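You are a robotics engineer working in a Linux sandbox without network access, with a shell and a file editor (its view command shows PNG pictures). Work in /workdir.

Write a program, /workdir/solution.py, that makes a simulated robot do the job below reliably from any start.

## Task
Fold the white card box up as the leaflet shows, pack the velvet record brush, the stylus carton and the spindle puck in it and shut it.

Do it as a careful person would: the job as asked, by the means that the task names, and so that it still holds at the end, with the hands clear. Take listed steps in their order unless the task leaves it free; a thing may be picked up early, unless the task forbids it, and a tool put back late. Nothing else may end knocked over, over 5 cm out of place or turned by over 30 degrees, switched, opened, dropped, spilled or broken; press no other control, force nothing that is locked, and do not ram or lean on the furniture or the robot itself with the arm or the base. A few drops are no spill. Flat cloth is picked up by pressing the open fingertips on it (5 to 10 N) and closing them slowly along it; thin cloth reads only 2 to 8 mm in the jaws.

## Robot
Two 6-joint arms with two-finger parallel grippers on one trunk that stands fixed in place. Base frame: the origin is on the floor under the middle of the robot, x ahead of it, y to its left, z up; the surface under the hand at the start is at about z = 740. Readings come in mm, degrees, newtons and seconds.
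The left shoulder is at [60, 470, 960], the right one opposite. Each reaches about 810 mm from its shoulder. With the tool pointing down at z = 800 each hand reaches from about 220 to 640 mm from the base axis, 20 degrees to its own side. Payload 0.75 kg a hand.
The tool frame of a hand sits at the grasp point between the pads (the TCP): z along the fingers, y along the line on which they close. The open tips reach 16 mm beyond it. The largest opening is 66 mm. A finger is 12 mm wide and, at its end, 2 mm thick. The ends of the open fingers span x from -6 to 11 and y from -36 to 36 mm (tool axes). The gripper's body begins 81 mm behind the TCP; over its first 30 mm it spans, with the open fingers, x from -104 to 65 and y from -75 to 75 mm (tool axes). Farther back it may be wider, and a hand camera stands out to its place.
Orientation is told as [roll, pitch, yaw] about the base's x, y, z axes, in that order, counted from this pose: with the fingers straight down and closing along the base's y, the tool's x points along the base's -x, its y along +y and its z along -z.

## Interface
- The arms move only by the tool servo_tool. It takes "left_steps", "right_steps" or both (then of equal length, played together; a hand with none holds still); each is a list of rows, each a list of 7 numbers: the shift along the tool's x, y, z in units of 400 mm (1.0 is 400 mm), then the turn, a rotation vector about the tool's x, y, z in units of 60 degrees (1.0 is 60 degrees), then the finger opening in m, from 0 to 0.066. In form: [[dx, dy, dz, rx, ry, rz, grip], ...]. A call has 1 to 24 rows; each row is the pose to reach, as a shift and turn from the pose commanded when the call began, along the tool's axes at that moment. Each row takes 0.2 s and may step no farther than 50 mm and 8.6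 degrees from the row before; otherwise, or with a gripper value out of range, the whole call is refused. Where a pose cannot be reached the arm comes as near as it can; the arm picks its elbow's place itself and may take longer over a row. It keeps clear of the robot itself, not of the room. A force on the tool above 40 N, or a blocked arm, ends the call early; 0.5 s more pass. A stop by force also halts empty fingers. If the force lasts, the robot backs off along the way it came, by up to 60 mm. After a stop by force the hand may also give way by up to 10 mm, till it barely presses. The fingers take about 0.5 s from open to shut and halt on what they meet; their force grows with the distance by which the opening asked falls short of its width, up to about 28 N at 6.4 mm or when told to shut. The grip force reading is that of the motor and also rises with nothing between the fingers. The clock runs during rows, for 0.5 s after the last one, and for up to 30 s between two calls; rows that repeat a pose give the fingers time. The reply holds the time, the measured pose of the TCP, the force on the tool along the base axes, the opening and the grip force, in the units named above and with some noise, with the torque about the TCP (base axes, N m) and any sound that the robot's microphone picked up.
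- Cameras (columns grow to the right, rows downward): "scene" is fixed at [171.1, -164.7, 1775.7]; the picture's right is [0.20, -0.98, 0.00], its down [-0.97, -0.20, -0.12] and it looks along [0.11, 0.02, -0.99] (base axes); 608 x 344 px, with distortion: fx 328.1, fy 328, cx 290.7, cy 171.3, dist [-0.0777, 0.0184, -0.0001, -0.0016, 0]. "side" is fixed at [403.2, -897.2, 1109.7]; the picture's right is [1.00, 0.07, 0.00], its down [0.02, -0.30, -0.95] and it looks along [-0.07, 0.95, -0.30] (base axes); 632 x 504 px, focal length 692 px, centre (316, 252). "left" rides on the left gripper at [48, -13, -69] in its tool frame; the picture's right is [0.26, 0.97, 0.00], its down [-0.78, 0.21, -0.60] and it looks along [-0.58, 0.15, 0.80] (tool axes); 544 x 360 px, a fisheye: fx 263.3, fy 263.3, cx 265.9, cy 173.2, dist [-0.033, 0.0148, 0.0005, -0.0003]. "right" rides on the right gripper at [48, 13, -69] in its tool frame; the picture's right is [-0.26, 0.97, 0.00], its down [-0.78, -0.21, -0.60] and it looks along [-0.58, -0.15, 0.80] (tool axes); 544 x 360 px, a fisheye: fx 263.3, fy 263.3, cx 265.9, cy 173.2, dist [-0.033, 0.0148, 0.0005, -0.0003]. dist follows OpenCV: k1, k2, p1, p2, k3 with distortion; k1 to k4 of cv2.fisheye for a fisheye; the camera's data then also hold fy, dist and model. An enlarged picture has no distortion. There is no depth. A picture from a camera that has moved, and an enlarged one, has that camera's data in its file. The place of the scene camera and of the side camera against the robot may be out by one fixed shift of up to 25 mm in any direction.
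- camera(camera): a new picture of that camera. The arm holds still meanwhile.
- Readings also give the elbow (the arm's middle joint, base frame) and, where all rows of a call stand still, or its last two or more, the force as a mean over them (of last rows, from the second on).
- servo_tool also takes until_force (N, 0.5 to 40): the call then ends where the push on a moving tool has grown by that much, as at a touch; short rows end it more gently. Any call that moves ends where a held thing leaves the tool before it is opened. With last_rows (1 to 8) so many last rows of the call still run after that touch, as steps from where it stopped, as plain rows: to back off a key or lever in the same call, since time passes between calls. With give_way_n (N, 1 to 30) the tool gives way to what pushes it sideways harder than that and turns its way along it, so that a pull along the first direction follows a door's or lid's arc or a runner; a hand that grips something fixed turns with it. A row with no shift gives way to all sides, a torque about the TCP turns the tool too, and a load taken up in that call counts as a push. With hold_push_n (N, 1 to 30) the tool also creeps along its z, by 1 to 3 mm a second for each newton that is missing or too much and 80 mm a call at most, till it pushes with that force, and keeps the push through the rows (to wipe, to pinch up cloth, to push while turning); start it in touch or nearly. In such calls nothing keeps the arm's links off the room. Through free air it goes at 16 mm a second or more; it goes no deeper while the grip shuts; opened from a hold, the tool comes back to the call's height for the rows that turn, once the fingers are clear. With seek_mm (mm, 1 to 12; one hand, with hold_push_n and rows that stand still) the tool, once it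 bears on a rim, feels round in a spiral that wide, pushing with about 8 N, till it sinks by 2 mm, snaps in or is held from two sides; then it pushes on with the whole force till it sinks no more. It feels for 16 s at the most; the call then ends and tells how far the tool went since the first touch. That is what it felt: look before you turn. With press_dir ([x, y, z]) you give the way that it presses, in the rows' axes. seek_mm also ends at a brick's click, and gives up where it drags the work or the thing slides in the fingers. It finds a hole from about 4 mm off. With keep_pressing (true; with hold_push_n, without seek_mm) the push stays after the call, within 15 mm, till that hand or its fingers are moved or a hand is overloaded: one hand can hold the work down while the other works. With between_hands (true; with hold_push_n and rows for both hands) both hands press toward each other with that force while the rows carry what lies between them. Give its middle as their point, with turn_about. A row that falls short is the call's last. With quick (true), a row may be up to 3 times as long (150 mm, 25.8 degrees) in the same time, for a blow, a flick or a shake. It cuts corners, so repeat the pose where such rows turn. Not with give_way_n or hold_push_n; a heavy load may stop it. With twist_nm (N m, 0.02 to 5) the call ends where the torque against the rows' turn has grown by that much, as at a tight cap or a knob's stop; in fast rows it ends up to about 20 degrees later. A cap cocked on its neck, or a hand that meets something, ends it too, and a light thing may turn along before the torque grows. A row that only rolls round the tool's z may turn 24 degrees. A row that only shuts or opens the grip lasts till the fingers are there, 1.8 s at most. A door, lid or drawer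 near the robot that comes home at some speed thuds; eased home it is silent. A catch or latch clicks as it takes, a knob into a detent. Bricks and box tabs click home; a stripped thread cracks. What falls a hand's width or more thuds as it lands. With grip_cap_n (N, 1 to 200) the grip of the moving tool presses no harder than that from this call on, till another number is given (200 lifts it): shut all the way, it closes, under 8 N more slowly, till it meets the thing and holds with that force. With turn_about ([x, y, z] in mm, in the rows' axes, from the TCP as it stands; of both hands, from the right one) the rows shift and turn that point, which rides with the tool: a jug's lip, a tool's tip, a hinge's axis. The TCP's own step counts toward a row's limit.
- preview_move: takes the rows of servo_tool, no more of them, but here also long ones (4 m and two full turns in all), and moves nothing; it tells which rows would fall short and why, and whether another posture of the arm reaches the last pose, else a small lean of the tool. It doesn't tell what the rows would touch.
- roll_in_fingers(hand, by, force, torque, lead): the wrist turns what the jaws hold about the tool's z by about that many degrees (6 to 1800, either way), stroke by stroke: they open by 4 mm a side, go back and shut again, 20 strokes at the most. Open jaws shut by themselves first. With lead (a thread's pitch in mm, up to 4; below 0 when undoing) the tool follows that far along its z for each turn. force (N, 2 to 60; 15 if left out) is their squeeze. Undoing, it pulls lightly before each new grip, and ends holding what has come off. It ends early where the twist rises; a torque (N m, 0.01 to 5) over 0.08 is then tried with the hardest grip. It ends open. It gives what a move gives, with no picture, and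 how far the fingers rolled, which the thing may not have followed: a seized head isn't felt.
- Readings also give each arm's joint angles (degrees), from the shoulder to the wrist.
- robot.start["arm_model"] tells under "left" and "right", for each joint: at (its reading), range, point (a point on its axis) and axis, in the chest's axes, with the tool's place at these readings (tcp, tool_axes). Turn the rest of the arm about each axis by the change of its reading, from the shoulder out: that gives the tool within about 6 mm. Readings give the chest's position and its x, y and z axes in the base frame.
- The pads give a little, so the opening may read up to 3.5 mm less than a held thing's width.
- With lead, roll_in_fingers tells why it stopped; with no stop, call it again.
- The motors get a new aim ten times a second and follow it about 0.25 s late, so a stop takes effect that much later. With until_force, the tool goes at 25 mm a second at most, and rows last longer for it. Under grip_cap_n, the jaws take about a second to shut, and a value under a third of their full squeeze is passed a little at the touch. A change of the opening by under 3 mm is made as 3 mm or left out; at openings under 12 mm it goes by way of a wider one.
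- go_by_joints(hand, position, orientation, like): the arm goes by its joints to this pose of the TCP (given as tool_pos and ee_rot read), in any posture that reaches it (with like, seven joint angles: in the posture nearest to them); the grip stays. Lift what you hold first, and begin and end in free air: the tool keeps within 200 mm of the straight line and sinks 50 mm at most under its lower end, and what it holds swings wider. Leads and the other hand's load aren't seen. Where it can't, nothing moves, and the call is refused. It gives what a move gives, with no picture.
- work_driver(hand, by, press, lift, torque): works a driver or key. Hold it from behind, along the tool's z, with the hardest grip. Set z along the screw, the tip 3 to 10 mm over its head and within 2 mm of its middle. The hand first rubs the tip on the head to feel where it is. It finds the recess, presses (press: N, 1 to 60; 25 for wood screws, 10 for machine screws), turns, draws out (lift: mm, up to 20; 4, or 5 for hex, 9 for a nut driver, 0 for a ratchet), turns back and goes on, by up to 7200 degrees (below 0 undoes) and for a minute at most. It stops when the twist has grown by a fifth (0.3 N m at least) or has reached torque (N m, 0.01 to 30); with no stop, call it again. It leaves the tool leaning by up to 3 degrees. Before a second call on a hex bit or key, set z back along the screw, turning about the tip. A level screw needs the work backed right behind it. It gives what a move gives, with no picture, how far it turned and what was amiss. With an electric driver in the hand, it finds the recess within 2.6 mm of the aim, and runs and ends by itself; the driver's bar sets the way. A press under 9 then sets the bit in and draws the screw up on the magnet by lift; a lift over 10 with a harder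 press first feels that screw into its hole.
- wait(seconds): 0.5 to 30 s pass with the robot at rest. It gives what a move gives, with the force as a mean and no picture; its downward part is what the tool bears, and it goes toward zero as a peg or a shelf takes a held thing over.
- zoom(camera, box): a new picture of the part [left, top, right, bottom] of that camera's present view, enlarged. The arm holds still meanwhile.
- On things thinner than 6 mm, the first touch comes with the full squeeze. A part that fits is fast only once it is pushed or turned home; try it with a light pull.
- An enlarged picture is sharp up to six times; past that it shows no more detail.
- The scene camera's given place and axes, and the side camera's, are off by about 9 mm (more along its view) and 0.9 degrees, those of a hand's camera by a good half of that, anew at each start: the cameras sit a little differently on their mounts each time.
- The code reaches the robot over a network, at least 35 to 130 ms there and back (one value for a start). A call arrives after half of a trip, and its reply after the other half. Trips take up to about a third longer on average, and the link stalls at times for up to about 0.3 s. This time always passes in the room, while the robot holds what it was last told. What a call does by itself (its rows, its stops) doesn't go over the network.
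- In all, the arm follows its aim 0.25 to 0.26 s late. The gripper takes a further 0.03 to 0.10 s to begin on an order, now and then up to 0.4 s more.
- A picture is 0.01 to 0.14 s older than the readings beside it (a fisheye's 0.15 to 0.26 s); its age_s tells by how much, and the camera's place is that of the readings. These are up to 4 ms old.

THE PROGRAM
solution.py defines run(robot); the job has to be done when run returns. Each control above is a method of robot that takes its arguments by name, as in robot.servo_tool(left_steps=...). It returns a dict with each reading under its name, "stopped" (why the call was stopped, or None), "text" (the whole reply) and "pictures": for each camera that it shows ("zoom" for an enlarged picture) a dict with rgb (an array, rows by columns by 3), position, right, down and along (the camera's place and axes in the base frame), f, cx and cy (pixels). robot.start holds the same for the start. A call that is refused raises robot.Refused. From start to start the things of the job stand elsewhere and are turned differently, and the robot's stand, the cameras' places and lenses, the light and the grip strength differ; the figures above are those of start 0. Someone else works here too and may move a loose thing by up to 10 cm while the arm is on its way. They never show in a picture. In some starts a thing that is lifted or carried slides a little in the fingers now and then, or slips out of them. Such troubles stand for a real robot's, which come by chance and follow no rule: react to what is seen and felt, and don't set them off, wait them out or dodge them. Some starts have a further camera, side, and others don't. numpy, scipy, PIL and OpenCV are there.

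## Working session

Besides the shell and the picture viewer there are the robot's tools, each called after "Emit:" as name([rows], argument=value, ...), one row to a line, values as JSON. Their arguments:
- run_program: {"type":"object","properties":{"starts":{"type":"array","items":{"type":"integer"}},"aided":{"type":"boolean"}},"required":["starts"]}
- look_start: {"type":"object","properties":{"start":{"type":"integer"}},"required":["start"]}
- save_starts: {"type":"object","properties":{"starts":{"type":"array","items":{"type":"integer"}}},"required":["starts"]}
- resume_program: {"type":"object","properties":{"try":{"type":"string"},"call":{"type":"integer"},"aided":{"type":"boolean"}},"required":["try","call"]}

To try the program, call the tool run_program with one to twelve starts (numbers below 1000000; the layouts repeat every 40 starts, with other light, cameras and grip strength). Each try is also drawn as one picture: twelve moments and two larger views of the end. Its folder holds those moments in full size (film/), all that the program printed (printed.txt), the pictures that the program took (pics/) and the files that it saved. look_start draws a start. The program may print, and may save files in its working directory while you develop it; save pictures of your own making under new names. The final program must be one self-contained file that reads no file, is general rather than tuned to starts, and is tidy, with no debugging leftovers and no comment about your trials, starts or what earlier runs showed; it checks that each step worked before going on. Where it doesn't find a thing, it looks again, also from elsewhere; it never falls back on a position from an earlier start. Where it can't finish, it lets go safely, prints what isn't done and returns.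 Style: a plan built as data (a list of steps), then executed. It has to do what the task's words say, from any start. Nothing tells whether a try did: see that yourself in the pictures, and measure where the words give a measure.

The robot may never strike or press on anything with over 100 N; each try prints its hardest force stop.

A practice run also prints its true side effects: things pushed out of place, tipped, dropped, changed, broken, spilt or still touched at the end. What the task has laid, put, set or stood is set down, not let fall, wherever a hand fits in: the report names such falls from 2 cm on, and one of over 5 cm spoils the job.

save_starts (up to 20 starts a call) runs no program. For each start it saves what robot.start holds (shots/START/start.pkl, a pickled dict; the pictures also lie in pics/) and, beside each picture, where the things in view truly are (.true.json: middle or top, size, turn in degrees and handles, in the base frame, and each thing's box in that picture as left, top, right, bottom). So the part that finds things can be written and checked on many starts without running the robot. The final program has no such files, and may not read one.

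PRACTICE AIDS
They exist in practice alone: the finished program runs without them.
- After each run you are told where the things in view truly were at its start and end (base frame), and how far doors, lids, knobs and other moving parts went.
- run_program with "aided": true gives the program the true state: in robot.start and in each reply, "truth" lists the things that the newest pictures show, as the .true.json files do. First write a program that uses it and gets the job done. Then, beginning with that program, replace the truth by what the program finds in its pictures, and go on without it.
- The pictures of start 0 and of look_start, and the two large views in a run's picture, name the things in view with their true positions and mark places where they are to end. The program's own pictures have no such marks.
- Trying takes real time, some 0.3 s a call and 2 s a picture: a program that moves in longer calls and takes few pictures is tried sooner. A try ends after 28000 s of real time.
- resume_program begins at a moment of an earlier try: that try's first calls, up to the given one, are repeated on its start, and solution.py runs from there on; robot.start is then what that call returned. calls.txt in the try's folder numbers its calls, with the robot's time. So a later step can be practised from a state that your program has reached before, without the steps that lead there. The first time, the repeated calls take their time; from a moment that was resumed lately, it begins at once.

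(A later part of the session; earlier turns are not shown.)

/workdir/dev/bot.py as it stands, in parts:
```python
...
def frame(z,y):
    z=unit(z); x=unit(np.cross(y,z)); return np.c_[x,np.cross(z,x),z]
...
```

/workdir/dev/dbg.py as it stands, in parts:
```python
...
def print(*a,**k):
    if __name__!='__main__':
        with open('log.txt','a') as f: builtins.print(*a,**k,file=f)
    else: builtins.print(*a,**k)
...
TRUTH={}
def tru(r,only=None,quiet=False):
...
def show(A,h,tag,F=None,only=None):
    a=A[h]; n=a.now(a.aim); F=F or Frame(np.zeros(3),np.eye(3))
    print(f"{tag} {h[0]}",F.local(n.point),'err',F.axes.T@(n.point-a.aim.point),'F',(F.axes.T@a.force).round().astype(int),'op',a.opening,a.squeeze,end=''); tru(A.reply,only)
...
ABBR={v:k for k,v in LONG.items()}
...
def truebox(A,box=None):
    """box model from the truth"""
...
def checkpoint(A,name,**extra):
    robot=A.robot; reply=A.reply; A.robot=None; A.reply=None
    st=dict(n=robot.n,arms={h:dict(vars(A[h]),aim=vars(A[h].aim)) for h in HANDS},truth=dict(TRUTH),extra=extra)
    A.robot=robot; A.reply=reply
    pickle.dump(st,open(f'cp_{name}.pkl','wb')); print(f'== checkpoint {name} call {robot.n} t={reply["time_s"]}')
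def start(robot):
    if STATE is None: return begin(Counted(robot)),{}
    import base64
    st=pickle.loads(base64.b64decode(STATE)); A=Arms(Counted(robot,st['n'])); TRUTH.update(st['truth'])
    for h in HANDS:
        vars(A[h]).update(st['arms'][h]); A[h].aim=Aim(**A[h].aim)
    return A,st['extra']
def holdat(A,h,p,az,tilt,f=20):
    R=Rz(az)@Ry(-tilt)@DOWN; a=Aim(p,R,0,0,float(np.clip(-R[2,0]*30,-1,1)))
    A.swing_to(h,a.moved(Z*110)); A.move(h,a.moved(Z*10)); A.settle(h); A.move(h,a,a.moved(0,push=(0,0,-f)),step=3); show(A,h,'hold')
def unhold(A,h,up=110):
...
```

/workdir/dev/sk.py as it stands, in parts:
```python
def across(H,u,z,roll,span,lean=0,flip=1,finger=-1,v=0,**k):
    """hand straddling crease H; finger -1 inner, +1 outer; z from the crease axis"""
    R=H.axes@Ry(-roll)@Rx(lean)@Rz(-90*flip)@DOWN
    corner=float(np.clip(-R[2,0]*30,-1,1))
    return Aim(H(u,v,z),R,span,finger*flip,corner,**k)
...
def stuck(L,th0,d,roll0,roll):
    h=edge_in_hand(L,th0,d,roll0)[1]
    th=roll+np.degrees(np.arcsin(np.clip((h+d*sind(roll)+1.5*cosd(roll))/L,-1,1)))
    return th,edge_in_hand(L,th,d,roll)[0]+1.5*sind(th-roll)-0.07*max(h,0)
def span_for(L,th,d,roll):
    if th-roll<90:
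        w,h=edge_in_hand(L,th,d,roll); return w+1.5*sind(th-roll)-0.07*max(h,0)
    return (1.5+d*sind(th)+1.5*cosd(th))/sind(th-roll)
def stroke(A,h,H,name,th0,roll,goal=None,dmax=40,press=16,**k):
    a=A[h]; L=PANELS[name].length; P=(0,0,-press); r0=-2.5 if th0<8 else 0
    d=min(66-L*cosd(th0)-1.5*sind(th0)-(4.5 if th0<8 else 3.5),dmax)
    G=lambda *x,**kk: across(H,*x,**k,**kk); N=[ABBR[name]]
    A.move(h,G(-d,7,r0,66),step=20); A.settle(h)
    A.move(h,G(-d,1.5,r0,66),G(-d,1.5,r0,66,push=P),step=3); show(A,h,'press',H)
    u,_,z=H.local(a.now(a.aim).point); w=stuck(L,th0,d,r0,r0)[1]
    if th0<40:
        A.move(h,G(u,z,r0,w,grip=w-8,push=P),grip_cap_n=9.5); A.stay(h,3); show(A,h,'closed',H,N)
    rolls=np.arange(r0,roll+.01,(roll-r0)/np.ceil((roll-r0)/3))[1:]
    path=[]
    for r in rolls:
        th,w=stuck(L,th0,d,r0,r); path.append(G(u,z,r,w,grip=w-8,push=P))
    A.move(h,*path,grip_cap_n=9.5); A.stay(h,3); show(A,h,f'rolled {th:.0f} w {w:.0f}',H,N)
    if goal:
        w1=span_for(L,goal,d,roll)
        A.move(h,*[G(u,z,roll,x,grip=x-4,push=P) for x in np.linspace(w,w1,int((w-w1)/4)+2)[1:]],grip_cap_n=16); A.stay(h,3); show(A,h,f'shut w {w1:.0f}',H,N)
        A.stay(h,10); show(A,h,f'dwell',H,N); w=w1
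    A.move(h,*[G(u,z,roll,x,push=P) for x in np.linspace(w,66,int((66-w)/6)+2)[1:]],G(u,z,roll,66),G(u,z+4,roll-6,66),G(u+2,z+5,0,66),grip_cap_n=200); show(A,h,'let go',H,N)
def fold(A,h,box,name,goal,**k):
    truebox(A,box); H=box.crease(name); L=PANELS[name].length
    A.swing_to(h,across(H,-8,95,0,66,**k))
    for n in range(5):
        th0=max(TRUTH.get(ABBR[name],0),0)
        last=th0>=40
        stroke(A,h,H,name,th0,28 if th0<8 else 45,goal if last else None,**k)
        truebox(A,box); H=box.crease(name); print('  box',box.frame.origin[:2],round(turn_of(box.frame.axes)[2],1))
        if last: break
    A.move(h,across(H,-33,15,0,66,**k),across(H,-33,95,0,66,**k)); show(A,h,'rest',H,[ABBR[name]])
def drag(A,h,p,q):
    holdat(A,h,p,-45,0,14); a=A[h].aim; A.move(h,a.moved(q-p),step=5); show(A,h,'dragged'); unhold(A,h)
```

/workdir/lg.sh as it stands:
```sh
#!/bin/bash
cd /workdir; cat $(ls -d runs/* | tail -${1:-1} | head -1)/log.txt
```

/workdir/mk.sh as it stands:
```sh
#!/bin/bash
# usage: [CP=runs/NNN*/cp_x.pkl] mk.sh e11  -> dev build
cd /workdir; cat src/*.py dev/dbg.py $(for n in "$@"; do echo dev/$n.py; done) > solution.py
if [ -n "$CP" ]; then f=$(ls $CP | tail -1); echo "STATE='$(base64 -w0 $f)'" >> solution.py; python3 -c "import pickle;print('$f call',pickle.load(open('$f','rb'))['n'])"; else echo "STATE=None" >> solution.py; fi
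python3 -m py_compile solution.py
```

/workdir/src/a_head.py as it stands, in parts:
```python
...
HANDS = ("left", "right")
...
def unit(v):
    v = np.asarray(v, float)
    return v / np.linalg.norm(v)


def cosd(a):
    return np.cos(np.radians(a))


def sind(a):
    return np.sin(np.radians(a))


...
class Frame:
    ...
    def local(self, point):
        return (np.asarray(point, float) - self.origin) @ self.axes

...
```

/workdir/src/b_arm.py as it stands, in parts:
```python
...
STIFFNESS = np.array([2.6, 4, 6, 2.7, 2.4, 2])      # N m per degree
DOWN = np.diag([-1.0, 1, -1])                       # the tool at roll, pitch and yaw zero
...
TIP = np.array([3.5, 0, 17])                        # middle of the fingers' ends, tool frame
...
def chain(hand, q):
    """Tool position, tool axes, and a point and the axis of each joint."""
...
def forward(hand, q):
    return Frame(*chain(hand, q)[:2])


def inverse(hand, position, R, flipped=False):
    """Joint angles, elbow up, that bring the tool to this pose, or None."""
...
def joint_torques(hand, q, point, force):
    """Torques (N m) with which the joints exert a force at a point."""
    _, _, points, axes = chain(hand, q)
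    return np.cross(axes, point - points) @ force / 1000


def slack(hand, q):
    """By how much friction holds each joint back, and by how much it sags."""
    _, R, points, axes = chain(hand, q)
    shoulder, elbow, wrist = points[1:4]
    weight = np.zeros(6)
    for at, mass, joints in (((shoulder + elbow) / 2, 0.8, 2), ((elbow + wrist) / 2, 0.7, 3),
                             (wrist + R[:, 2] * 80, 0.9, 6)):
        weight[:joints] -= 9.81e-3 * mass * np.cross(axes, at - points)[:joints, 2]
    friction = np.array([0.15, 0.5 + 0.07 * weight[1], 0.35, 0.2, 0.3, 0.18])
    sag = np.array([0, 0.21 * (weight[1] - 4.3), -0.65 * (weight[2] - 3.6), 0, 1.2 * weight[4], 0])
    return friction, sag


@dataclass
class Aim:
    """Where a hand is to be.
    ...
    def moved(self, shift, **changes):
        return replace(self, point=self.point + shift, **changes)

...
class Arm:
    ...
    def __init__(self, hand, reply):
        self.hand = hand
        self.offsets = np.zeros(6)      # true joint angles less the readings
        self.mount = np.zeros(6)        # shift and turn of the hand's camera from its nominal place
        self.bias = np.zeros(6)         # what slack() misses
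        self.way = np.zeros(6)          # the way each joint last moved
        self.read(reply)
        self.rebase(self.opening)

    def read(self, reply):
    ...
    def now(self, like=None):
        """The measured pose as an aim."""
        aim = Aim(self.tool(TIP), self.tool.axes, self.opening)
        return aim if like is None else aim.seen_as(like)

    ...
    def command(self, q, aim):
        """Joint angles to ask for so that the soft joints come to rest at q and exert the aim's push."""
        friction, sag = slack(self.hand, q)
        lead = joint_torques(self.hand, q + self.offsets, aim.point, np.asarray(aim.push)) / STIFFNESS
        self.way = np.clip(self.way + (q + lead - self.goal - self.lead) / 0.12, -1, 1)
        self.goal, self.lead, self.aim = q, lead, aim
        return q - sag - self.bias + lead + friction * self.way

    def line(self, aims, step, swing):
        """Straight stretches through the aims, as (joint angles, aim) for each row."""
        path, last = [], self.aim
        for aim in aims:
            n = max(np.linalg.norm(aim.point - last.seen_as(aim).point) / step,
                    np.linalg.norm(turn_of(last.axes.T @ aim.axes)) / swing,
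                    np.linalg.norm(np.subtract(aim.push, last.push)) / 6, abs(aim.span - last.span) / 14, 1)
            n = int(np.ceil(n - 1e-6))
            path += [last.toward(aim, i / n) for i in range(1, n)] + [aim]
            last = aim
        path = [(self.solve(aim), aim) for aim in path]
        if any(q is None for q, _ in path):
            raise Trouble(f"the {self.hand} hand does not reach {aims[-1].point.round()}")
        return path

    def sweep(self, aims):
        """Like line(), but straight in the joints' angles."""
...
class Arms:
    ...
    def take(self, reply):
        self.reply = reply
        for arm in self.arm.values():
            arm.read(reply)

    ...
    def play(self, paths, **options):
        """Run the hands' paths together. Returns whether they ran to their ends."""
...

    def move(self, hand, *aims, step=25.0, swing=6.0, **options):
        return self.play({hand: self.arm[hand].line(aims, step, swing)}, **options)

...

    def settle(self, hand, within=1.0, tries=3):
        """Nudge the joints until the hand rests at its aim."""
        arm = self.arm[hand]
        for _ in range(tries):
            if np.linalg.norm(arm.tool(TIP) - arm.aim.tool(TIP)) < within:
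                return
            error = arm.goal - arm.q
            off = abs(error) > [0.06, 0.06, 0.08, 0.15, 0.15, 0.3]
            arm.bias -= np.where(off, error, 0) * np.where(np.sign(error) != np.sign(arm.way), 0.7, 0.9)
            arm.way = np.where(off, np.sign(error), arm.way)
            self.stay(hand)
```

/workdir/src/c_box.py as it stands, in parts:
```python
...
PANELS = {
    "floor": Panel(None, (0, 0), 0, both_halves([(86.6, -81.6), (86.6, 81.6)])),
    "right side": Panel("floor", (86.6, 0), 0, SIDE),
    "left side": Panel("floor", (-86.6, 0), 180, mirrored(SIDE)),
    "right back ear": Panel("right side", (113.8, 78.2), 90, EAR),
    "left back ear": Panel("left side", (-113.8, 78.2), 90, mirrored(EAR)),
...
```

```bash
cd /workdir && cat > dev/an8.py <<'EOF'
import pickle,glob,sys
exec(open('src/a_head.py').read()+open('src/b_arm.py').read())
np.set_printoptions(precision=2,suppress=True,linewidth=200)
def feats(h,q):
    _,R,P,ax=chain(h,q); s,e,w=P[1:4]; out=np.zeros((6,4))
    for k,(at,n) in enumerate((((s+e)/2,2),((e+w)/2,3),(w+R[:,2]*80,6))):
        out[:n,k]=-9.81e-3*np.cross(ax,at-P)[:n,2]
    out[:,3]=-9.81e-3*np.cross(ax,R[:,0]*50)[:,2]
    return out
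for f in sorted(glob.glob('runs/027*/data.pkl')):
    D=pickle.load(open(f,'rb'))
    for h in HANDS:
        q=np.array([d[h]['q'] for d in D]); s=np.array([d[h]['sent'] for d in D]); way=np.array([d[h]['way'] for d in D]); g=np.array([d[h]['goal'] for d in D])
        dq=np.diff(q,axis=0,prepend=q[:1]); Fe=np.array([feats(h,x) for x in q]); W=Fe[:,:,:3]@[.8,.7,.9]
        tau=[]
        for d in D:
            p,R,P,ax=chain(h,d[h]['q']); tau.append(np.cross(ax,p-P)@d[h]['F']/1000+ax@d[h]['T'])
        tau=np.array(tau)
        print(f[5:15],h,'err now',(q-g).std(0))
        for j in range(6):
            ok=(abs(dq[:,j])>.15)&(np.sign(dq[:,j])==way[:,j]); w=way[ok,j]; y=(s-q)[ok,j]; G=W[ok,j]
            o=f' j{j} n{ok.sum()}'
            for Xm in (np.c_[w,w*abs(G),G,np.ones(len(w))],np.c_[w,w*abs(G),G,np.ones(len(w)),Fe[ok,j,3],q[ok,j]/100,Fe[ok,j,2]]):
                c=np.linalg.lstsq(Xm.T@Xm+1e-3*np.eye(Xm.shape[1]),Xm.T@y,rcond=None)[0]; o+=f' | {c} sd {(y-Xm@c).std():.3f}'
            Xm=np.c_[w,w*abs(G),G,np.ones(len(w))]; c=np.linalg.lstsq(Xm.T@Xm+1e-3*np.eye(4),Xm.T@tau[ok,j],rcond=None)[0]
            if j<5 and (h=='left' or j==1): print(o,'tau',c,f'{(tau[ok,j]-Xm@c).std():.2f}')
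EOF
python3 dev/an8.py
```

```text
027_start3 left err now [0.17 0.35 0.46 0.26 0.26 0.4 ]
 j0 n40 | [ 0.22  0.    0.   -0.02] sd 0.188 | [ 0.24  0.    0.    0.07  0.   -0.28  0.  ] sd 0.185 tau [-0.29  0.    0.   -0.22] 0.75
 j1 n70 | [ 0.55  0.11 -0.17 -0.14] sd 0.212 | [ 0.57  0.1  -0.05  0.05 -0.35  0.29 -0.27] sd 0.200 tau [-1.98  0.24  0.09 -0.84] 1.09
 j2 n68 | [-0.24  0.26 -0.28  0.47] sd 0.299 | [ 0.21  0.11  2.26 -2.57  0.27  0.98 -2.32] sd 0.276 tau [-0.47 -0.81  0.78 -1.7 ] 0.76
 j3 n52 | [0.1  0.57 0.07 0.04] sd 0.295 | [ 0.31 -0.62 -1.34 -0.03  0.14 -2.14 -1.49] sd 0.228 tau [ 0.05  0.27 -0.01  0.03] 0.30
 j4 n74 | [ 0.22  0.3  -0.51  0.06] sd 0.232 | [ 0.21  0.31 -0.22 -0.04 -0.27  0.04 -0.25] sd 0.228 tau [ 0.99 -2.29 -0.93  0.18] 1.38
027_start3 right err now [0.15 0.31 0.49 0.28 0.27 0.34]
 j1 n73 | [ 0.71  0.07 -0.2  -0.  ] sd 0.239 | [ 0.73  0.07  0.25 -0.61 -0.36 -2.18 -0.46] sd 0.219 tau [-1.7   0.2  -0.1   0.19] 1.19
027_start5 left err now [0.13 0.27 0.31 0.23 0.23 0.27]
 j0 n34 | [ 0.12  0.    0.   -0.04] sd 0.135 | [ 0.14  0.   -0.    0.06  0.   -0.31  0.  ] sd 0.130 tau [-0.34  0.    0.   -0.08] 0.72
 j1 n70 | [ 0.61  0.09 -0.2   0.03] sd 0.165 | [ 0.65  0.08 -0.45  0.81  0.01  2.12  0.08] sd 0.156 tau [-1.71  0.19  0.07 -0.65] 0.89
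 j2 n68 | [-0.26  0.23 -0.01 -0.34] sd 0.231 | [-0.04  0.16  2.09 -2.12  0.03  0.59 -2.14] sd 0.223 tau [ 0.03 -0.8   0.74 -1.75] 0.75
 j3 n50 | [-0.05  1.18 -0.19  0.03] sd 0.211 | [ 0.02  0.7  -0.81  0.   -0.07 -1.16 -0.9 ] sd 0.189 tau [ 0.08  0.01 -0.28  0.02] 0.22
 j4 n74 | [ 0.32 -0.22 -0.32 -0.02] sd 0.190 | [ 0.34 -0.21 -0.28  0.26  0.31 -0.34 -0.31] sd 0.180 tau [ 0.79 -2.13 -0.87  0.19] 1.30
027_start5 right err now [0.11 0.29 0.45 0.2  0.22 0.26]
 j1 n72 | [ 0.52  0.1  -0.18 -0.1 ] sd 0.176 | [ 0.54  0.1  -0.23 -0.32 -0.26 -0.2   0.13] sd 0.164 tau [-1.45  0.16 -0.14  0.41] 1.22
027_start8 left err now [0.12 0.21 0.32 0.28 0.23 0.32]
 j0 n38 | [ 0.16  0.    0.   -0.04] sd 0.124 | [ 0.18 -0.   -0.    0.06  0.   -0.31  0.  ] sd 0.118 tau [-0.22  0.    0.   -0.17] 0.74
 j1 n71 | [ 0.54  0.09 -0.19  0.02] sd 0.127 | [ 0.53  0.09 -0.15 -0.2   0.06 -0.52  0.04] sd 0.125 tau [-1.45  0.14  0.13 -0.9 ] 0.86
 j2 n70 | [ 0.58 -0.05 -0.12 -0.06] sd 0.172 | [ 0.66 -0.08  1.23 -1.3  -0.22  0.41 -1.38] sd 0.165 tau [-0.17 -0.7   0.68 -1.54] 0.70
 j3 n54 | [ 0.28 -0.31 -0.47  0.08] sd 0.294 | [ 0.33 -0.56 -0.42  0.07  0.12 -0.32 -0.47] sd 0.292 tau [ 0.01  0.33 -0.17  0.02] 0.20
 j4 n73 | [ 0.23 -0.01 -0.3   0.03] sd 0.181 | [ 0.24 -0.02 -0.13  0.1   0.18 -0.02 -0.15] sd 0.178 tau [ 0.79 -2.07 -0.81  0.17] 1.22
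027_start8 right err now [0.1  0.18 0.32 0.2  0.25 0.21]
 j1 n74 | [ 0.43  0.1  -0.19 -0.04] sd 0.120 | [ 0.44  0.1  -0.    0.17 -0.05 -0.13 -0.34] sd 0.113 tau [-1.42  0.16 -0.1   0.27] 1.01
```

```bash
cd /workdir && cat > dev/an9.py <<'EOF'
exec(open('dev/an8.py').read().split('for f in sorted')[0])
D=pickle.load(open('runs/027_start3/data.pkl','rb')); h='left'
last=D[0][h]
for d in D[1:27]:
    d=d[h]; e=forward(h,d['q'])(TIP)-forward(h,d['goal'])(TIP)
    print('dq',(d['goal']-last['goal']).round(1),'err',d['q']-d['goal'],'way',d['way'].round(1),e.round(1)); last=d
EOF
python3 dev/an9.py | cut -c1-190
```

```text
dq [ 0.   2.6  1.1 -1.2 -3.1  2.3] err [-0.07  0.15 -0.2   0.11  0.04 -0.17] way [-1.  1.  1. -1. -1.  1.] [ 0.7 -0.2 -0.2]
dq [ 0.   0.8  0.3 -0.4 -0.9  0.7] err [-0.04  0.37 -0.27  0.03 -0.12 -0.12] way [-1.  1.  1. -1. -1.  1.] [ 1.2 -0.7 -1.3]
dq [ 0.  -0.4  0.4  0.   0.   0. ] err [-0.07  0.82 -0.59 -0.05 -0.11 -0.09] way [-0.8 -1.   1.  -0.9 -0.9  1. ] [ 2.5 -1.  -2.7]
dq [-0.3  3.9 -5.4  0.5  1.1 -1.2] err [-0.13  0.62 -0.18  0.27  0.29 -0.23] way [-1.  1. -1.  1.  1. -1.] [-1.2  1.2 -3.2]
dq [ -7.2  -4.7  -3.4  29.8  -2.6 -83.9] err [ 0.12  0.86 -0.03 -0.18 -0.15  0.24] way [-1. -1. -1.  1. -1. -1.] [-0.9  0.1 -5.5]
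dq [ 0.   2.3  1.3 -0.1 -3.5  0.2] err [-0.01  0.59 -0.13 -0.11 -0.41  0.38] way [-1.   1.   1.  -0.2 -1.   1. ] [ 1.1 -0.2 -3.3]
dq [ 0.   0.7  0.3 -0.  -1.   0.1] err [-0.04  0.81 -0.46 -0.09 -0.02  0.23] way [-1.   1.   1.  -0.6 -1.   1. ] [ 1.5 -0.1 -3.4]
dq [-0.   0.3  0.  -0.  -0.3 -0. ] err [-0.01  0.66 -0.21 -0.   -0.19  0.21] way [-1.   1.   1.  -0.7 -1.   0.8] [ 0.6 -0.2 -3.5]
dq [-1.6 -0.1 -0.6  0.1  0.7 -1.7] err [-0.02  0.88 -0.13 -0.12  0.27 -0.04] way [-1.   0.1 -1.  -0.   1.  -1. ] [-1.8  1.3 -5.2]
dq [-10.3  -3.3   3.9  32.1  19.1 100.5] err [ 0.04  1.33 -0.3   0.07 -0.21 -0.58] way [-1. -1.  1.  1.  1.  1.] [ 0.4 -0.4 -6.3]
dq [ 0.   2.6  1.   0.7 -3.1 -1.9] err [ 0.02  0.43 -0.14  0.03 -0.23 -0.39] way [-1.  1.  1.  1. -1. -1.] [ 0.8 -0.2 -2.1]
dq [ 0.   0.8  0.3  0.2 -0.9 -0.6] err [-0.09  0.68 -0.37  0.05 -0.1  -0.43] way [-1.  1.  1.  1. -1. -1.] [ 1.7  0.1 -2.6]
dq [ 0.  -0.4  1.1  0.2 -0.7 -0.4] err [-0.1   1.06 -0.48  0.01 -0.03 -0.38] way [-0.8 -1.   1.   1.  -1.  -1. ] [ 1.4  0.2 -4.2]
dq [-1.3  2.5  0.4  0.2 -2.  -2.5] err [-0.09  0.37 -0.45 -0.01  0.2  -0.14] way [-1.  1.  1.  1. -1. -1.] [ 1.8 -0.  -0.5]
dq [ 44.4  13.9 -52.7 -23.7  18.3 -71.4] err [ 0.06  0.55  0.53 -0.09  0.25  0.11] way [ 1.  1. -1. -1.  1. -1.] [-2.3  3.  -7.6]
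dq [ 0.   0.8  2.5  0.1 -3.3 -0.4] err [ 0.15  0.5   0.05 -0.2   0.21  0.14] way [ 1.   1.   1.  -0.4 -1.  -1. ] [-1.4  1.  -4.7]
dq [ 0.   0.3  0.7  0.  -1.  -0.1] err [ 0.21  0.55  0.25 -0.2  -0.03 -0.02] way [ 1.   1.   1.  -0.1 -1.  -1. ] [-2.   0.9 -6.2]
dq [ 0.9 -0.1 -0.5 -0.   0.5  1. ] err [-0.14  0.64  0.83 -0.03 -0.17 -0.44] way [ 1.   0.1 -1.  -0.4  1.   1. ] [-1.2  4.2 -9.8]
dq [-0.2  2.  -3.5 -0.   1.5 -0.1] err [ 0.13  0.21  1.23 -0.18 -0.38  0.24] way [-1.   1.  -1.  -0.7  1.   0.5] [-3.   3.8 -8.2]
dq [-16.4 -38.9  71.4 -39.2 -53.7  50.2] err [ 0.1   0.93 -0.    0.18 -0.33 -0.12] way [-1. -1.  1. -1. -1.  1.] [-1.3 -0.7 -5.3]
dq [ 0.   3.4  1.4 -6.7 -3.8  7.2] err [ 0.32  1.02 -0.34 -1.17 -0.15  1.75] way [-1.  1.  1. -1. -1.  1.] [ 0.7 -2.1 -3.7]
dq [ 0.   1.1  0.4 -2.5 -1.1  2.7] err [ 0.28  0.77 -0.46 -0.13 -0.07  0.4 ] way [-1.  1.  1. -1. -1.  1.] [ 0.6 -2.8 -2.3]
dq [-0.2 -0.6  0.9 -0.5 -0.3  0.3] err [ 0.07  1.31 -0.52 -0.39 -0.39  0.59] way [-1. -1.  1. -1. -1.  1.] [ 1.2 -2.3 -4.8]
dq [-3.1 -1.1  0.2  3.7 -0.7 -6.5] err [ 0.81  0.88 -0.26 -0.95  0.09  1.56] way [-1. -1.  1.  1. -1. -1.] [-1.4 -3.6 -3.5]
dq [-12.7 -12.8   5.9  46.3   1.9 -54.6] err [ 0.23  1.29 -0.27 -0.66 -0.31  1.06] way [-1. -1.  1.  1.  1. -1.] [ 0.6 -0.5 -4.9]
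dq [ 0.   3.8  1.7  2.8 -5.4 -2.9] err [-0.18  0.56 -0.38  0.23 -0.13 -0.32] way [-1.  1.  1.  1. -1. -1.] [ 2.4 -0.1 -0.7]
```

```bash
cd /workdir && cat > dev/an9.py <<'EOF'
exec(open('dev/an8.py').read().split('for f in sorted')[0])
for f in sorted(glob.glob('runs/027*/data.pkl')):
  D=pickle.load(open(f,'rb'))
  for h in HANDS:
    Y=np.array([d[h]['F'] for d in D]).ravel(); o=f'{f[9:15]} {h[0]} sd {Y.std():.1f}'
    for mode in ('pinv6','inv3','full'):
        X=[]
        for d in D:
            d=d[h]; p,R,P,ax=chain(h,d['q']); J=np.cross(ax,p-P)/1000; G=feats(h,d['q'])[:,:3]@[.8,.7,.9]
            if mode=='pinv6': M=np.linalg.pinv(J)
            elif mode=='inv3': M=np.c_[np.linalg.inv(J[:3]),np.zeros((3,3))]
            else: M=np.linalg.inv(np.c_[J,ax])[:3]
            e=d['sent']-d['q']+np.array([0,.19,.13,.3,.35,0])*G
            X.append(np.c_[M*e,(M*G)[:,1:3]])
        X=np.vstack(X); c=np.linalg.lstsq(X,Y,rcond=None)[0]; o+=f'\n    {mode} {c} {(Y-X@c).std():.2f}'
    if h=='left': print(o)
EOF
python3 dev/an9.py | cut -c1-190
```

```text
start3 l sd 5.5
    pinv6 [-1.29 -1.18 -6.28 -1.55 -2.2  -0.    0.    0.27] 2.76
    inv3 [-0.78 -1.01 -2.22  0.    0.    0.   -0.02 -0.07] 3.16
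    full [-0.88 -1.32 -1.05 -0.48  0.01  0.37  0.06 -0.12] 3.04
start5 l sd 5.1
    pinv6 [-1.04 -1.2  -7.27 -2.58 -2.1   0.    0.03  0.28] 2.49
    inv3 [-0.62 -1.12 -2.37  0.    0.    0.   -0.   -0.  ] 2.82
    full [-0.93 -1.49 -0.92 -0.56 -0.59  0.46  0.07 -0.06] 2.66
start8 l sd 4.7
    pinv6 [-1.7  -1.28 -7.49 -2.49 -3.11 -0.    0.04  0.23] 2.41
    inv3 [-0.66 -1.15 -2.93  0.    0.    0.    0.01  0.01] 2.47
    full [-0.76 -1.49 -1.83 -0.18 -0.42  0.18  0.08 -0.04] 1.79
```

```bash
cd /workdir && python3 - <<'EOF'
s=open('src/b_arm.py').read()
old=s[s.index("def slack(hand, q):"):s.index("@dataclass\nclass Aim")]
new='''def own_weight(hand, q):
    """Torques (N m) with which the joints hold the arm up."""
    _, R, points, axes = chain(hand, q)
    shoulder, elbow, wrist = points[1:4]
    torques = np.zeros(6)
    for at, mass, joints in (((shoulder + elbow) / 2, 0.8, 2), ((elbow + wrist) / 2, 0.7, 3),
                             (wrist + R[:, 2] * 80, 0.9, 6)):
        torques[:joints] -= 9.81e-3 * mass * np.cross(axes, at - points)[:joints, 2]
    return torques


class Slack:
    """How far each soft joint trails its command, by friction and by sag; learnt from free moves."""

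    def __init__(self):
        self.terms = np.array([[0.16, 0, 0, 0], [0.55, 0.095, -0.19, 0], [0.25, 0.08, -0.13, 0],
                               [0.2, 0.1, -0.3, 0], [0.26, 0.1, -0.35, 0], [0.18, 0, 0, 0]])
        spread = np.array([[0.04, 0, 0, 0.03], [0.1, 0.015, 0.02, 0.1], [0.07, 0.015, 0.08, 0.15],
                           [0.03, 0.05, 0.1, 0.03], [0.04, 0.05, 0.1, 0.04], [0.03, 0, 0, 0.02]])
        self.doubt = [np.diag(row ** 2) for row in spread]

    @staticmethod
    def causes(way, weight, load):
        return np.c_[way, way * abs(load), weight, np.ones(6)]

    def __call__(self, way, weight, load):
        return (self.terms * self.causes(way, weight, load)).sum(1)

    def learn(self, joints, way, weight, trail):
        causes = self.causes(way, weight, weight)
        for j in joints:
            gain = self.doubt[j] @ causes[j] / (causes[j] @ self.doubt[j] @ causes[j] + 0.2 ** 2)
            self.terms[j] += gain * np.clip(trail[j] - self.terms[j] @ causes[j], -0.8, 0.8)
            self.doubt[j] -= np.outer(gain, causes[j] @ self.doubt[j])


'''
s=s.replace(old,new)
s=s.replace("self.bias = np.zeros(6)         # what slack() misses","self.slack = Slack()\n        self.bias = np.zeros(6)         # what the slack misses at this place")
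old=s[s.index("        friction, sag = slack(self.hand, q)"):s.index("    def line(self")]
new='''        effort = joint_torques(self.hand, q + self.offsets, aim.point, np.asarray(aim.push))
        lead, weight = effort / STIFFNESS, own_weight(self.hand, q)
        self.way = np.clip(self.way + (q + lead - self.goal - self.lead) / 0.12, -1, 1)
        self.goal, self.lead, self.aim = q, lead, aim
        return q + lead + self.slack(self.way, weight, weight - effort) - self.bias

    def adopt(self):
        """Take the place where the hand has come to rest as its aim, and leave the command as it is."""
        self.aim = replace(self.now(self.aim), span=self.aim.span, grip=self.aim.grip, push=self.aim.push)
        self.bias += self.q - self.goal
        self.goal = self.q.copy()

'''
s=s.replace(old,new)
old=s[s.index("    def move(self, hand"):s.index("    def settle(self")]
new='''    def move(self, hand, *aims, step=25.0, swing=6.0, rest=1, **options):
        path = self.arm[hand].line(aims, step, swing)
        return self.play({hand: path + path[-1:] * rest}, **options)

    def stay(self, hand, rows=2, **options):
        arm = self.arm[hand]
        return self.play({hand: [(arm.goal, arm.aim)] * rows}, **options)

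    def swing_to(self, hand, *aims):
        """A long move through free air."""
        arm = self.arm[hand]
        arm.bias[:] = 0
        path = arm.sweep(aims)
        before = path[-2][0] if len(path) > 1 else arm.goal
        if not self.play({hand: path + path[-1:] * 2}):
            return False
        arm.slack.learn(np.flatnonzero(abs(arm.goal - before) > 0.12), arm.way, own_weight(hand, arm.q), arm.sent - arm.q)
        return True

'''
s=s.replace(old,new)
open('src/b_arm.py','w').write(s)
s=open('dev/dbg.py').read()
s=s.replace("dict(vars(A[h]),aim=vars(A[h].aim))","dict(vars(A[h]),aim=vars(A[h].aim),slack=vars(A[h].slack))")
s=s.replace("A[h].aim=Aim(**A[h].aim)","A[h].aim=Aim(**A[h].aim); sl=Slack(); vars(sl).update(A[h].slack); A[h].slack=sl")
s=s.replace("A.move(h,a,a.moved(0,push=(0,0,-f)),step=3); show(A,h,'hold')","A.move(h,a,a.moved(0,push=(0,0,-f)),step=3); show(A,h,'hold'); A[h].adopt()")
open('dev/dbg.py','w').write(s)
EOF
python3 - <<'EOF'
exec(open('/workdir/src/a_head.py').read()+open('/workdir/src/b_arm.py').read())
q=inverse('left',np.array([450,300,750.]),DOWN); print(own_weight('left',q),joint_torques('left',q,np.array([450,300,750.]),np.array([0,0,-20.])))
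EOF
```

```text
[0.         6.85135034 2.49300176 0.         0.         0.        ] [0.         8.50881895 4.06605791 0.         0.         0.        ]
```

```bash
cd /workdir && sed -i 's/Torques (N m) with which the joints hold the arm up./Torques (N m) that the arm'"'"'s weight puts on its joints./' src/b_arm.py && python3 - <<'EOF'
s=open('dev/sk.py').read()
old=s[s.index("def stroke("):s.index("def fold(")]
new='''def stroke(A,h,H,name,th0,roll,goal=None,dmax=40,press=20,v=0,**k):
    a=A[h]; L=PANELS[name].length; P0=(0,0,-press); P=H.axes@[-2,0,-press]; r0=-2.7 if th0<8 else 0
    d=min(66-L*cosd(th0)-1.5*sind(th0)-(4.5 if th0<8 else 3.5),dmax)
    G=lambda *x,**kk: across(H,*x,v=v,**k,**kk); N=[ABBR[name]]
    A.move(h,G(-d,12,r0,66),G(-d,6,r0,66),step=20); A.settle(h)
    A.move(h,G(-d,1.5,r0,66),G(-d,1.5,r0,66,push=P0),step=3); show(A,h,'press',H); a.adopt()
    u,v,z=H.local(a.aim.point); d=-u; w=stuck(L,th0,d,r0,r0)[1]
    A.move(h,G(u,z,r0,w,grip=w-8,push=P),grip_cap_n=10,rest=3); show(A,h,'closed',H,N)
    rolls=np.arange(r0,roll+.01,(roll-r0)/np.ceil((roll-r0)/3))[1:]
    path=[]
    for r in rolls:
        th,w=stuck(L,th0,d,r0,r); path.append(G(u,z,r,w,grip=w-8,push=P))
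    ok=A.move(h,*path,grip_cap_n=10,rest=3); show(A,h,f'rolled {th:.0f} w {w:.0f}',H,N)
    if goal and ok:
        w1=span_for(L,goal,d,roll)
        A.move(h,*[G(u,z,roll,x,grip=x-4,push=P) for x in np.linspace(w,w1,int((w-w1)/4)+2)[1:]],grip_cap_n=16,rest=3); show(A,h,f'shut w {w1:.0f}',H,N)
        A.stay(h,10); show(A,h,f'dwell',H,N); w=w1
    if ok: A.move(h,*[G(u,z,roll,x,push=P0) for x in np.linspace(w,66,int((66-w)/6)+2)[1:]],G(u,z,roll,66),G(u,z+4,roll-6,66),G(u+2,z+8,0,66),grip_cap_n=200)
    else: A.move(h,a.aim.moved(Z*5,span=66,grip=66),G(u+2,z+8,0,66),grip_cap_n=200)
    show(A,h,'let go',H,N); a.bias[:]=0
'''
s=s.replace(old,new).replace("last=th0>=40","last=th0>=30")
open('dev/sk.py','w').write(s)
EOF
cat > dev/e14.py <<'EOF'
def run(robot):
    A,_=start(robot); box=truebox(A)
    drag(A,'left',box.frame(0,0,3),box.frame(0,0,3)+[36,0,0]); checkpoint(A,'dragged')
    fold(A,'left',box,'right side',142,v=50); checkpoint(A,'rs')
    drag(A,'left',box.frame(0,30,3),box.frame(0,30,3)+[402-box.frame.origin[0],0,0])
    fold(A,'left',box,'left side',142,v=30,flip=-1); checkpoint(A,'ls')
    fold(A,'left',box,'left wing',170,flip=-1); checkpoint(A,'lw')
    A.take(A.robot.wait(seconds=30)); tru(A.reply,['LW']); truebox(A); print(TRUTH)
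EOF
./mk.sh sk e14
```

```text
(no output)
```

Emit:
run_program(starts=[8], aided=true)

```text
start 8: the program crashed; ended at 120 s after 68 calls; force stops 0; side effects: care box is still touched; care box left side is still touched; picture: runs/028_start8/film.png
truly, at the start (base frame, mm): white card box middle [343.0, 69.0, 741.0], turned 3.0 degrees; velvet record brush middle [423.0, -366.0, 750.0], turned -64.0 degrees; white card box inside top [342.0, 71.0, 743.0], turned 3.0 degrees; stylus carton middle [437.0, -241.0, 749.0], turned 93.0 degrees; spindle puck middle [465.0, -150.0, 748.0], turned 19.0 degrees; white card box back wall middle [336.0, 177.0, 741.0], turned to -0.0 degrees (shut 90.0, open 0.0); white card box left side middle [230.0, 62.0, 741.0], turned to -0.0 degrees (shut 90.0, open 0.0); white card box right side middle [456.0, 76.0, 741.0], turned to -0.0 degrees (shut 90.0, open 0.0); white card box front wall middle [349.0, -39.0, 741.0], turned to -0.0 degrees (shut 90.0, open 0.0); white card box left back ear middle [223.0, 170.0, 741.0], turned to 0.0 degrees (shut 90.0, open 0.0); white card box right back ear middle [449.0, 183.0, 741.0], turned to 0.0 degrees (shut 90.0, open 0.0); white card box wall top middle [351.0, -69.0, 741.0], turned to -0.0 degrees (shut 90.0, open 0.0); white card box left front ear middle [236.0, -45.0, 741.0], turned to -0.0 degrees (shut 90.0, open 0.0); white card box right front ear middle [462.0, -32.0, 741.0], turned to -0.0 degrees (shut 90.0, open 0.0); white card box inner wall middle [352.0, -98.0, 741.0], turned to -0.0 degrees (shut 90.0, open 0.0); white card box lid middle [330.0, 280.0, 741.0], turned to 0.0 degrees (shut 90.0, open 0.0)
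truly, at the end (base frame, mm): white card box middle [392.0, 58.0, 741.0], turned 7.0 degrees; velvet record brush middle [423.0, -366.0, 750.0], turned -64.0 degrees; white card box inside top [392.0, 60.0, 743.0], turned 7.0 degrees; stylus carton middle [437.0, -241.0, 749.0], turned 93.0 degrees; spindle puck middle [465.0, -150.0, 748.0], turned 19.0 degrees; white card box left side middle [281.0, 45.0, 747.0], turned to 11.3 degrees (shut 90.0, open 0.0); white card box left front ear middle [293.0, -62.0, 747.0], turned to 0.0 degrees (shut 90.0, open 0.0); white card box front wall middle [405.0, -50.0, 742.0], turned to 0.0 degrees (shut 90.0, open 0.0); white card box left back ear middle [268.0, 152.0, 747.0], turned to 0.8 degrees (shut 90.0, open 0.0); white card box wall top middle [408.0, -79.0, 742.0], turned to -0.0 degrees (shut 90.0, open 0.0); white card box inner wall middle [412.0, -109.0, 742.0], turned to -0.0 degrees (shut 90.0, open 0.0); white card box back wall middle [380.0, 165.0, 742.0], turned to 0.0 degrees (shut 90.0, open 0.0); white card box right side middle [484.0, 68.0, 768.0], turned to 78.3 degrees (shut 90.0, open 0.0); white card box right front ear middle [496.0, -38.0, 768.0], turned to 0.4 degrees (shut 90.0, open 0.0); white card box right back ear middle [471.0, 175.0, 768.0], turned to 0.5 degrees (shut 90.0, open 0.0); white card box left lid wing middle [266.0, 259.0, 742.0], turned to 0.0 degrees (shut 90.0, open 0.0)
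truly, parts that move: white card box back wall turns from 90 (shut) to 0 (open) degrees: -0 at the start, -0 to 0.1 on the way, 0 at the end; white card box left side turns from 90 (shut) to 0 (open) degrees: -0 at the start, -0 to 33.4 on the way, 11.3 at the end; white card box right side turns from 90 (shut) to 0 (open) degrees: -0 at the start, -0 to 140.5 on the way, 78.3 at the end; white card box front wall turns from 90 (shut) to 0 (open) degrees: -0 at the start, -0 to 0.3 on the way, 0 at the end; white card box left back ear turns from 90 (shut) to 0 (open) degrees: 0 at the start, 0 to 1.3 on the way, 0.8 at the end; white card box right back ear turns from 90 (shut) to 0 (open) degrees: 0 at the start, -12 to 0.6 on the way, 0.5 at the end; white card box wall top turns from 90 (shut) to 0 (open) degrees: -0 at the start, -0.1 to -0 on the way, -0 at the end; white card box left front ear turns from 90 (shut) to 0 (open) degrees: -0 at the start, -0 to -0 on the way, 0 at the end
Traceback (most recent call last):
  File "solution.py", line 629, in run
    fold(A,'left',box,'left side',142,v=30,flip=-1); checkpoint(A,'ls')
    ~~~~^^^^^^^^^^^^^^^^^^^^^^^^^^^^^^^^^^^^^^^^^^^
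  File "solution.py", line 618, in fold
    stroke(A,h,H,name,th0,28 if th0<8 else 45,goal if last else None,**k)
    ~~~~~~^^^^^^^^^^^^^^^^^^^^^^^^^^^^^^^^^^^^^^^^^^^^^^^^^^^^^^^^^^^^^^^
  File "solution.py", line 604, in stroke
    ok=A.move(h,*path,grip_cap_n=10,rest=3); show(A,h,f'rolled {th:.0f} w {w:.0f}',H,N)
  File "solution.py", line 374, in move
    path = self.arm[hand].line(aims, step, swing)
  File "solution.py", line 296, in line
    raise Trouble(f"the {self.hand} hand does not reach {aims[-1].point.round()}")
<run_path>.Trouble: the left hand does not reach [320.  20. 743.]
```

```bash
cd /workdir && ./lg.sh | cut -c1-150
```

```text
hold l [343.8  68.2 743. ] err [ 1.1 -0.9 -0. ] F [ 4 -6 15] op 0.0 18.9 | 
dragged l [368.4  65.5 742.7] err [-11.4  -2.7  -0.3] F [-13   9  14] op 0.0 18.4 | box=(367, 66, 741, 4, 0)
== checkpoint dragged call 11 t=15.7
press l [-7.5 49.6  1.8] err [ 0.6 -0.4  0.3] F [-1  0 21] op 66.0 0.1 | 
closed l [-8.  50.2  1.9] err [-0.5  0.7  0.1] F [ 7 -5 20] op 61.1 9.1 | box=(370, 68, 741, 5, 0) RS=0.0
rolled 35 w 59 l [-5.5 51.4  2.4] err [2.  1.9 0.6] F [ 4 -1  9] op 51.8 0.0 | box=(368, 68, 741, 5, 0) RS=11.2
let go l [-6.1 50.2 10.2] err [-0.6  0.6  0.4] F [-11   9   2] op 66.0 0.1 | box=(366, 68, 742, 5, 0) RS=11.2
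  box [366.  68.] 4.6
press l [-9.9 50.2  2. ] err [-0.1  0.2  0.5] F [ 2 -1 23] op 66.0 0.1 | box=(366, 68, 741, 5, 0)
closed l [-9.7 50.2  1.9] err [ 0.2 -0.1 -0.2] F [ 6 -2 22] op 63.0 8.3 | RS=11.2
rolled 63 w 56 l [-4.7 52.2  3.1] err [5.2 1.9 1. ] F [ 5 -1 19] op 49.2 2.6 | box=(359, 67, 741, 5, 0) RS=55.0
let go l [-7.6 48.8 10.6] err [ 0.3 -1.4  0.5] F [-10  10   3] op 66.0 0.1 | box=(358, 65, 742, 5, 0) RS=24.1 RBE=0.6 LBE=1.3
  box [358.1  64.8] 5.2
press l [-13.9  51.4   1.8] err [-0.7  1.4  0.3] F [-2  2 24] op 66.0 0.0 | box=(358, 64, 741, 5, 0)
closed l [-14.2  51.8   1.9] err [-0.3  0.3  0.1] F [ 0  4 12] op 62.4 8.6 | RS=24.1
rolled 81 w 52 l [-8.8 53.9  2.7] err [5.1 2.5 0.9] F [ 7 -2 19] op 45.2 7.7 | box=(348, 64, 741, 5, 0) RS=68.9
let go l [-10.7  50.4   9.9] err [ 1.2 -1.   0.2] F [-9  9  2] op 65.7 0.1 | box=(343, 61, 742, 5, 0) RS=33.5 LBE=0.8
  box [343.1  60.7] 5.1
press l [-17.4  50.6   1.8] err [-0.3  0.6  0.3] F [ 1  1 23] op 65.7 0.0 | box=(343, 61, 741, 5, 0)
closed l [-17.2  50.3   1.6] err [ 0.3 -0.3 -0.1] F [ 4 -3 21] op 55.4 5.7 | RS=41.8
rolled 96 w 44 l [-15.9  51.4   2.3] err [1.5 0.7 0.5] F [ 1 -5 20] op 34.6 0.1 | RS=106.7
shut w 11 l [-15.3  51.3   2.4] err [2.1 0.7 0.6] F [ 4 -2 21] op 10.9 13.9 | RS=138.9 RBE=-8.4 RFE=-8.5
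dwell l [-15.5  51.4   2.4] err [1.9 0.8 0.6] F [ 2  5 19] op 10.6 14.7 | RS=140.5 RBE=-12.0 RFE=-12.0
let go l [-14.   49.7   9.7] err [ 1.4 -0.9 -0.1] F [-9 10  2] op 66.0 0.1 | box=(343, 60, 742, 5, 0) RS=78.6 RBE=0.5 RFE=0.4
  box [343.1  60.1] 5.1
rest l [-34.1  48.9  96. ] err [-1.1 -1.1  1. ] F [ 1 -1 -6] op 66.0 0.0 | RS=78.6
== checkpoint rs call 48 t=85.6
hold l [341.7  88.7 742.9] err [ 1.3 -1.3 -0.1] F [ 6 -7 15] op 0.0 19.3 | box=(343, 60, 741, 5, 0)
dragged l [392.   86.2 742.9] err [-8.6 -2.4 -0. ] F [-12   7  10] op 0.0 19.5 | box=(393, 58, 741, 7, 0)
press l [-7.5 29.5  1.1] err [ 0.6 -0.5 -0.4] F [-2  3 18] op 65.3 0.0 | 
closed l [-4.1 29.3  1. ] err [ 3.3 -0.2 -0.1] F [ 5 -3 18] op 57.8 9.5 | box=(392, 58, 741, 7, 0) LS=0.0
rolled 35 w 59 l [-2.9 29.9  2.3] err [4.6 0.4 1.2] F [ 8 -9 19] op 54.8 7.0 | LS=33.4
let go l [-5.7 30.3 10.9] err [-0.3  0.8  1.8] F [-5 13 -5] op 65.7 0.0 | box=(393, 58, 742, 7, 0) LS=11.4
  box [392.8  57.8] 6.7
press l [-9.4 29.4  1.1] err [ 0.4 -0.6 -0.4] F [-1  5 21] op 65.7 0.0 | box=(393, 58, 741, 7, 0)
closed l [-8.7 29.1  0.8] err [ 0.7 -0.2 -0.3] F [ 1  5 20] op 58.7 9.6 | box=(392, 58, 741, 7, 0) LS=11.3
```

```bash
cd /workdir && python3 - <<'EOF'
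s=open('dev/sk.py').read()
s=s.replace("A.move(h,G(u,z,r0,w,grip=w-8,push=P),grip_cap_n=10,rest=3)","cap,short=(10,8) if th0<8 else (7,5)\n    A.move(h,G(u,z,r0,w,grip=w-short,push=P),grip_cap_n=cap,rest=3)")
s=s.replace("path.append(G(u,z,r,w,grip=w-8,push=P))","path.append(G(u,z+1.2*sind(r),r,w,grip=w-short,push=P-Z*cap*sind(r)*.7))")
s=s.replace("ok=A.move(h,*path,grip_cap_n=10,rest=3)","z+=1.2*sind(roll); ok=A.move(h,*path,grip_cap_n=cap,rest=3)")
s=s.replace("a=A[h].aim; A.move(h,a.moved(q-p),step=5)","a=A[h].aim; A.move(h,a.moved(q-p,push=unit(q-p)*6-Z*14),step=5)")
open('dev/sk.py','w').write(s)
EOF
cat > dev/e14.py <<'EOF'
def run(robot):
    A,_=start(robot); box=truebox(A)
    drag(A,'left',box.frame(0,30,3),box.frame(0,30,3)+[408-box.frame.origin[0],0,0])
    fold(A,'left',box,'left side',142,v=-45,flip=-1); checkpoint(A,'ls')
    fold(A,'left',box,'left wing',170,flip=-1); checkpoint(A,'lw')
    A.take(A.robot.wait(seconds=30)); tru(A.reply,['LW']); truebox(A); print(TRUTH['LW'],TRUTH['LS'],TRUTH['RS'])
EOF
CP='runs/028*/cp_rs.pkl' ./mk.sh sk e14
```

```text
runs/028_start8/cp_rs.pkl call 48
```

Emit:
resume_program(try="028_start8", call=48, aided=true)

```text
start 8: the program ran to its end; ended at 247 s after 68 calls; force stops 0; side effects: none; picture: runs/029_start8/film.png
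truly, at the start (base frame, mm): white card box middle [343.0, 69.0, 741.0], turned 3.0 degrees; velvet record brush middle [423.0, -366.0, 750.0], turned -64.0 degrees; white card box inside top [342.0, 71.0, 743.0], turned 3.0 degrees; stylus carton middle [437.0, -241.0, 749.0], turned 93.0 degrees; spindle puck middle [465.0, -150.0, 748.0], turned 19.0 degrees; white card box back wall middle [336.0, 177.0, 741.0], turned to -0.0 degrees (shut 90.0, open 0.0); white card box left side middle [230.0, 62.0, 741.0], turned to -0.0 degrees (shut 90.0, open 0.0); white card box right side middle [456.0, 76.0, 741.0], turned to -0.0 degrees (shut 90.0, open 0.0); white card box front wall middle [349.0, -39.0, 741.0], turned to -0.0 degrees (shut 90.0, open 0.0); white card box left back ear middle [223.0, 170.0, 741.0], turned to 0.0 degrees (shut 90.0, open 0.0); white card box right back ear middle [449.0, 183.0, 741.0], turned to 0.0 degrees (shut 90.0, open 0.0); white card box wall top middle [351.0, -69.0, 741.0], turned to -0.0 degrees (shut 90.0, open 0.0); white card box left front ear middle [236.0, -45.0, 741.0], turned to -0.0 degrees (shut 90.0, open 0.0); white card box right front ear middle [462.0, -32.0, 741.0], turned to -0.0 degrees (shut 90.0, open 0.0); white card box inner wall middle [352.0, -98.0, 741.0], turned to -0.0 degrees (shut 90.0, open 0.0); white card box lid middle [330.0, 280.0, 741.0], turned to 0.0 degrees (shut 90.0, open 0.0)
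truly, at the end (base frame, mm): white card box middle [422.0, 62.0, 742.0], turned 7.0 degrees; velvet record brush middle [423.0, -366.0, 750.0], turned -64.0 degrees; white card box inside top [421.0, 64.0, 743.0], turned 7.0 degrees; stylus carton middle [437.0, -241.0, 749.0], turned 93.0 degrees; spindle puck middle [465.0, -150.0, 748.0], turned 19.0 degrees; white card box left lid wing middle [316.0, 265.0, 762.0], turned to 91.9 degrees (shut 90.0, open 0.0); white card box lid middle [397.0, 272.0, 741.0], turned to 0.0 degrees (shut 90.0, open 0.0); white card box left back ear middle [317.0, 158.0, 767.0], turned to -0.9 degrees (shut 90.0, open 0.0); white card box lid flap middle [385.0, 369.0, 742.0], turned to 0.6 degrees (shut 90.0, open 0.0); white card box back wall middle [409.0, 169.0, 742.0], turned to -0.0 degrees (shut 90.0, open 0.0); white card box right lid wing middle [498.0, 287.0, 742.0], turned to 0.3 degrees (shut 90.0, open 0.0); white card box right back ear middle [501.0, 180.0, 767.0], turned to 0.2 degrees (shut 90.0, open 0.0); white card box left side middle [330.0, 51.0, 767.0], turned to 76.7 degrees (shut 90.0, open 0.0); white card box right side middle [514.0, 73.0, 767.0], turned to 77.0 degrees (shut 90.0, open 0.0); box leaflet middle [631.0, 179.0, 873.0], turned -87.0 degrees; white card box left front ear middle [342.0, -56.0, 767.0], turned to -0.9 degrees (shut 90.0, open 0.0)
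truly, parts that move: white card box back wall turns from 90 (shut) to 0 (open) degrees: -0 at the start, -0.4 to 0.1 on the way, -0 at the end; white card box left side turns from 90 (shut) to 0 (open) degrees: -0 at the start, -0 to 136.3 on the way, 76.7 at the end; white card box right side turns from 90 (shut) to 0 (open) degrees: -0 at the start, -0 to 140.5 on the way, 77 at the end; white card box front wall turns from 90 (shut) to 0 (open) degrees: -0 at the start, -0 to 0.3 on the way, 0.1 at the end; white card box left back ear turns from 90 (shut) to 0 (open) degrees: 0 at the start, -3.6 to 1.3 on the way, -0.9 at the end; white card box right back ear turns from 90 (shut) to 0 (open) degrees: 0 at the start, -12 to 0.6 on the way, 0.2 at the end; white card box wall top turns from 90 (shut) to 0 (open) degrees: -0 at the start, -0.1 to 0.1 on the way, 0.1 at the end; white card box left front ear turns from 90 (shut) to 0 (open) degrees: -0 at the start, -3.6 to -0 on the way, -0.9 at the end
```

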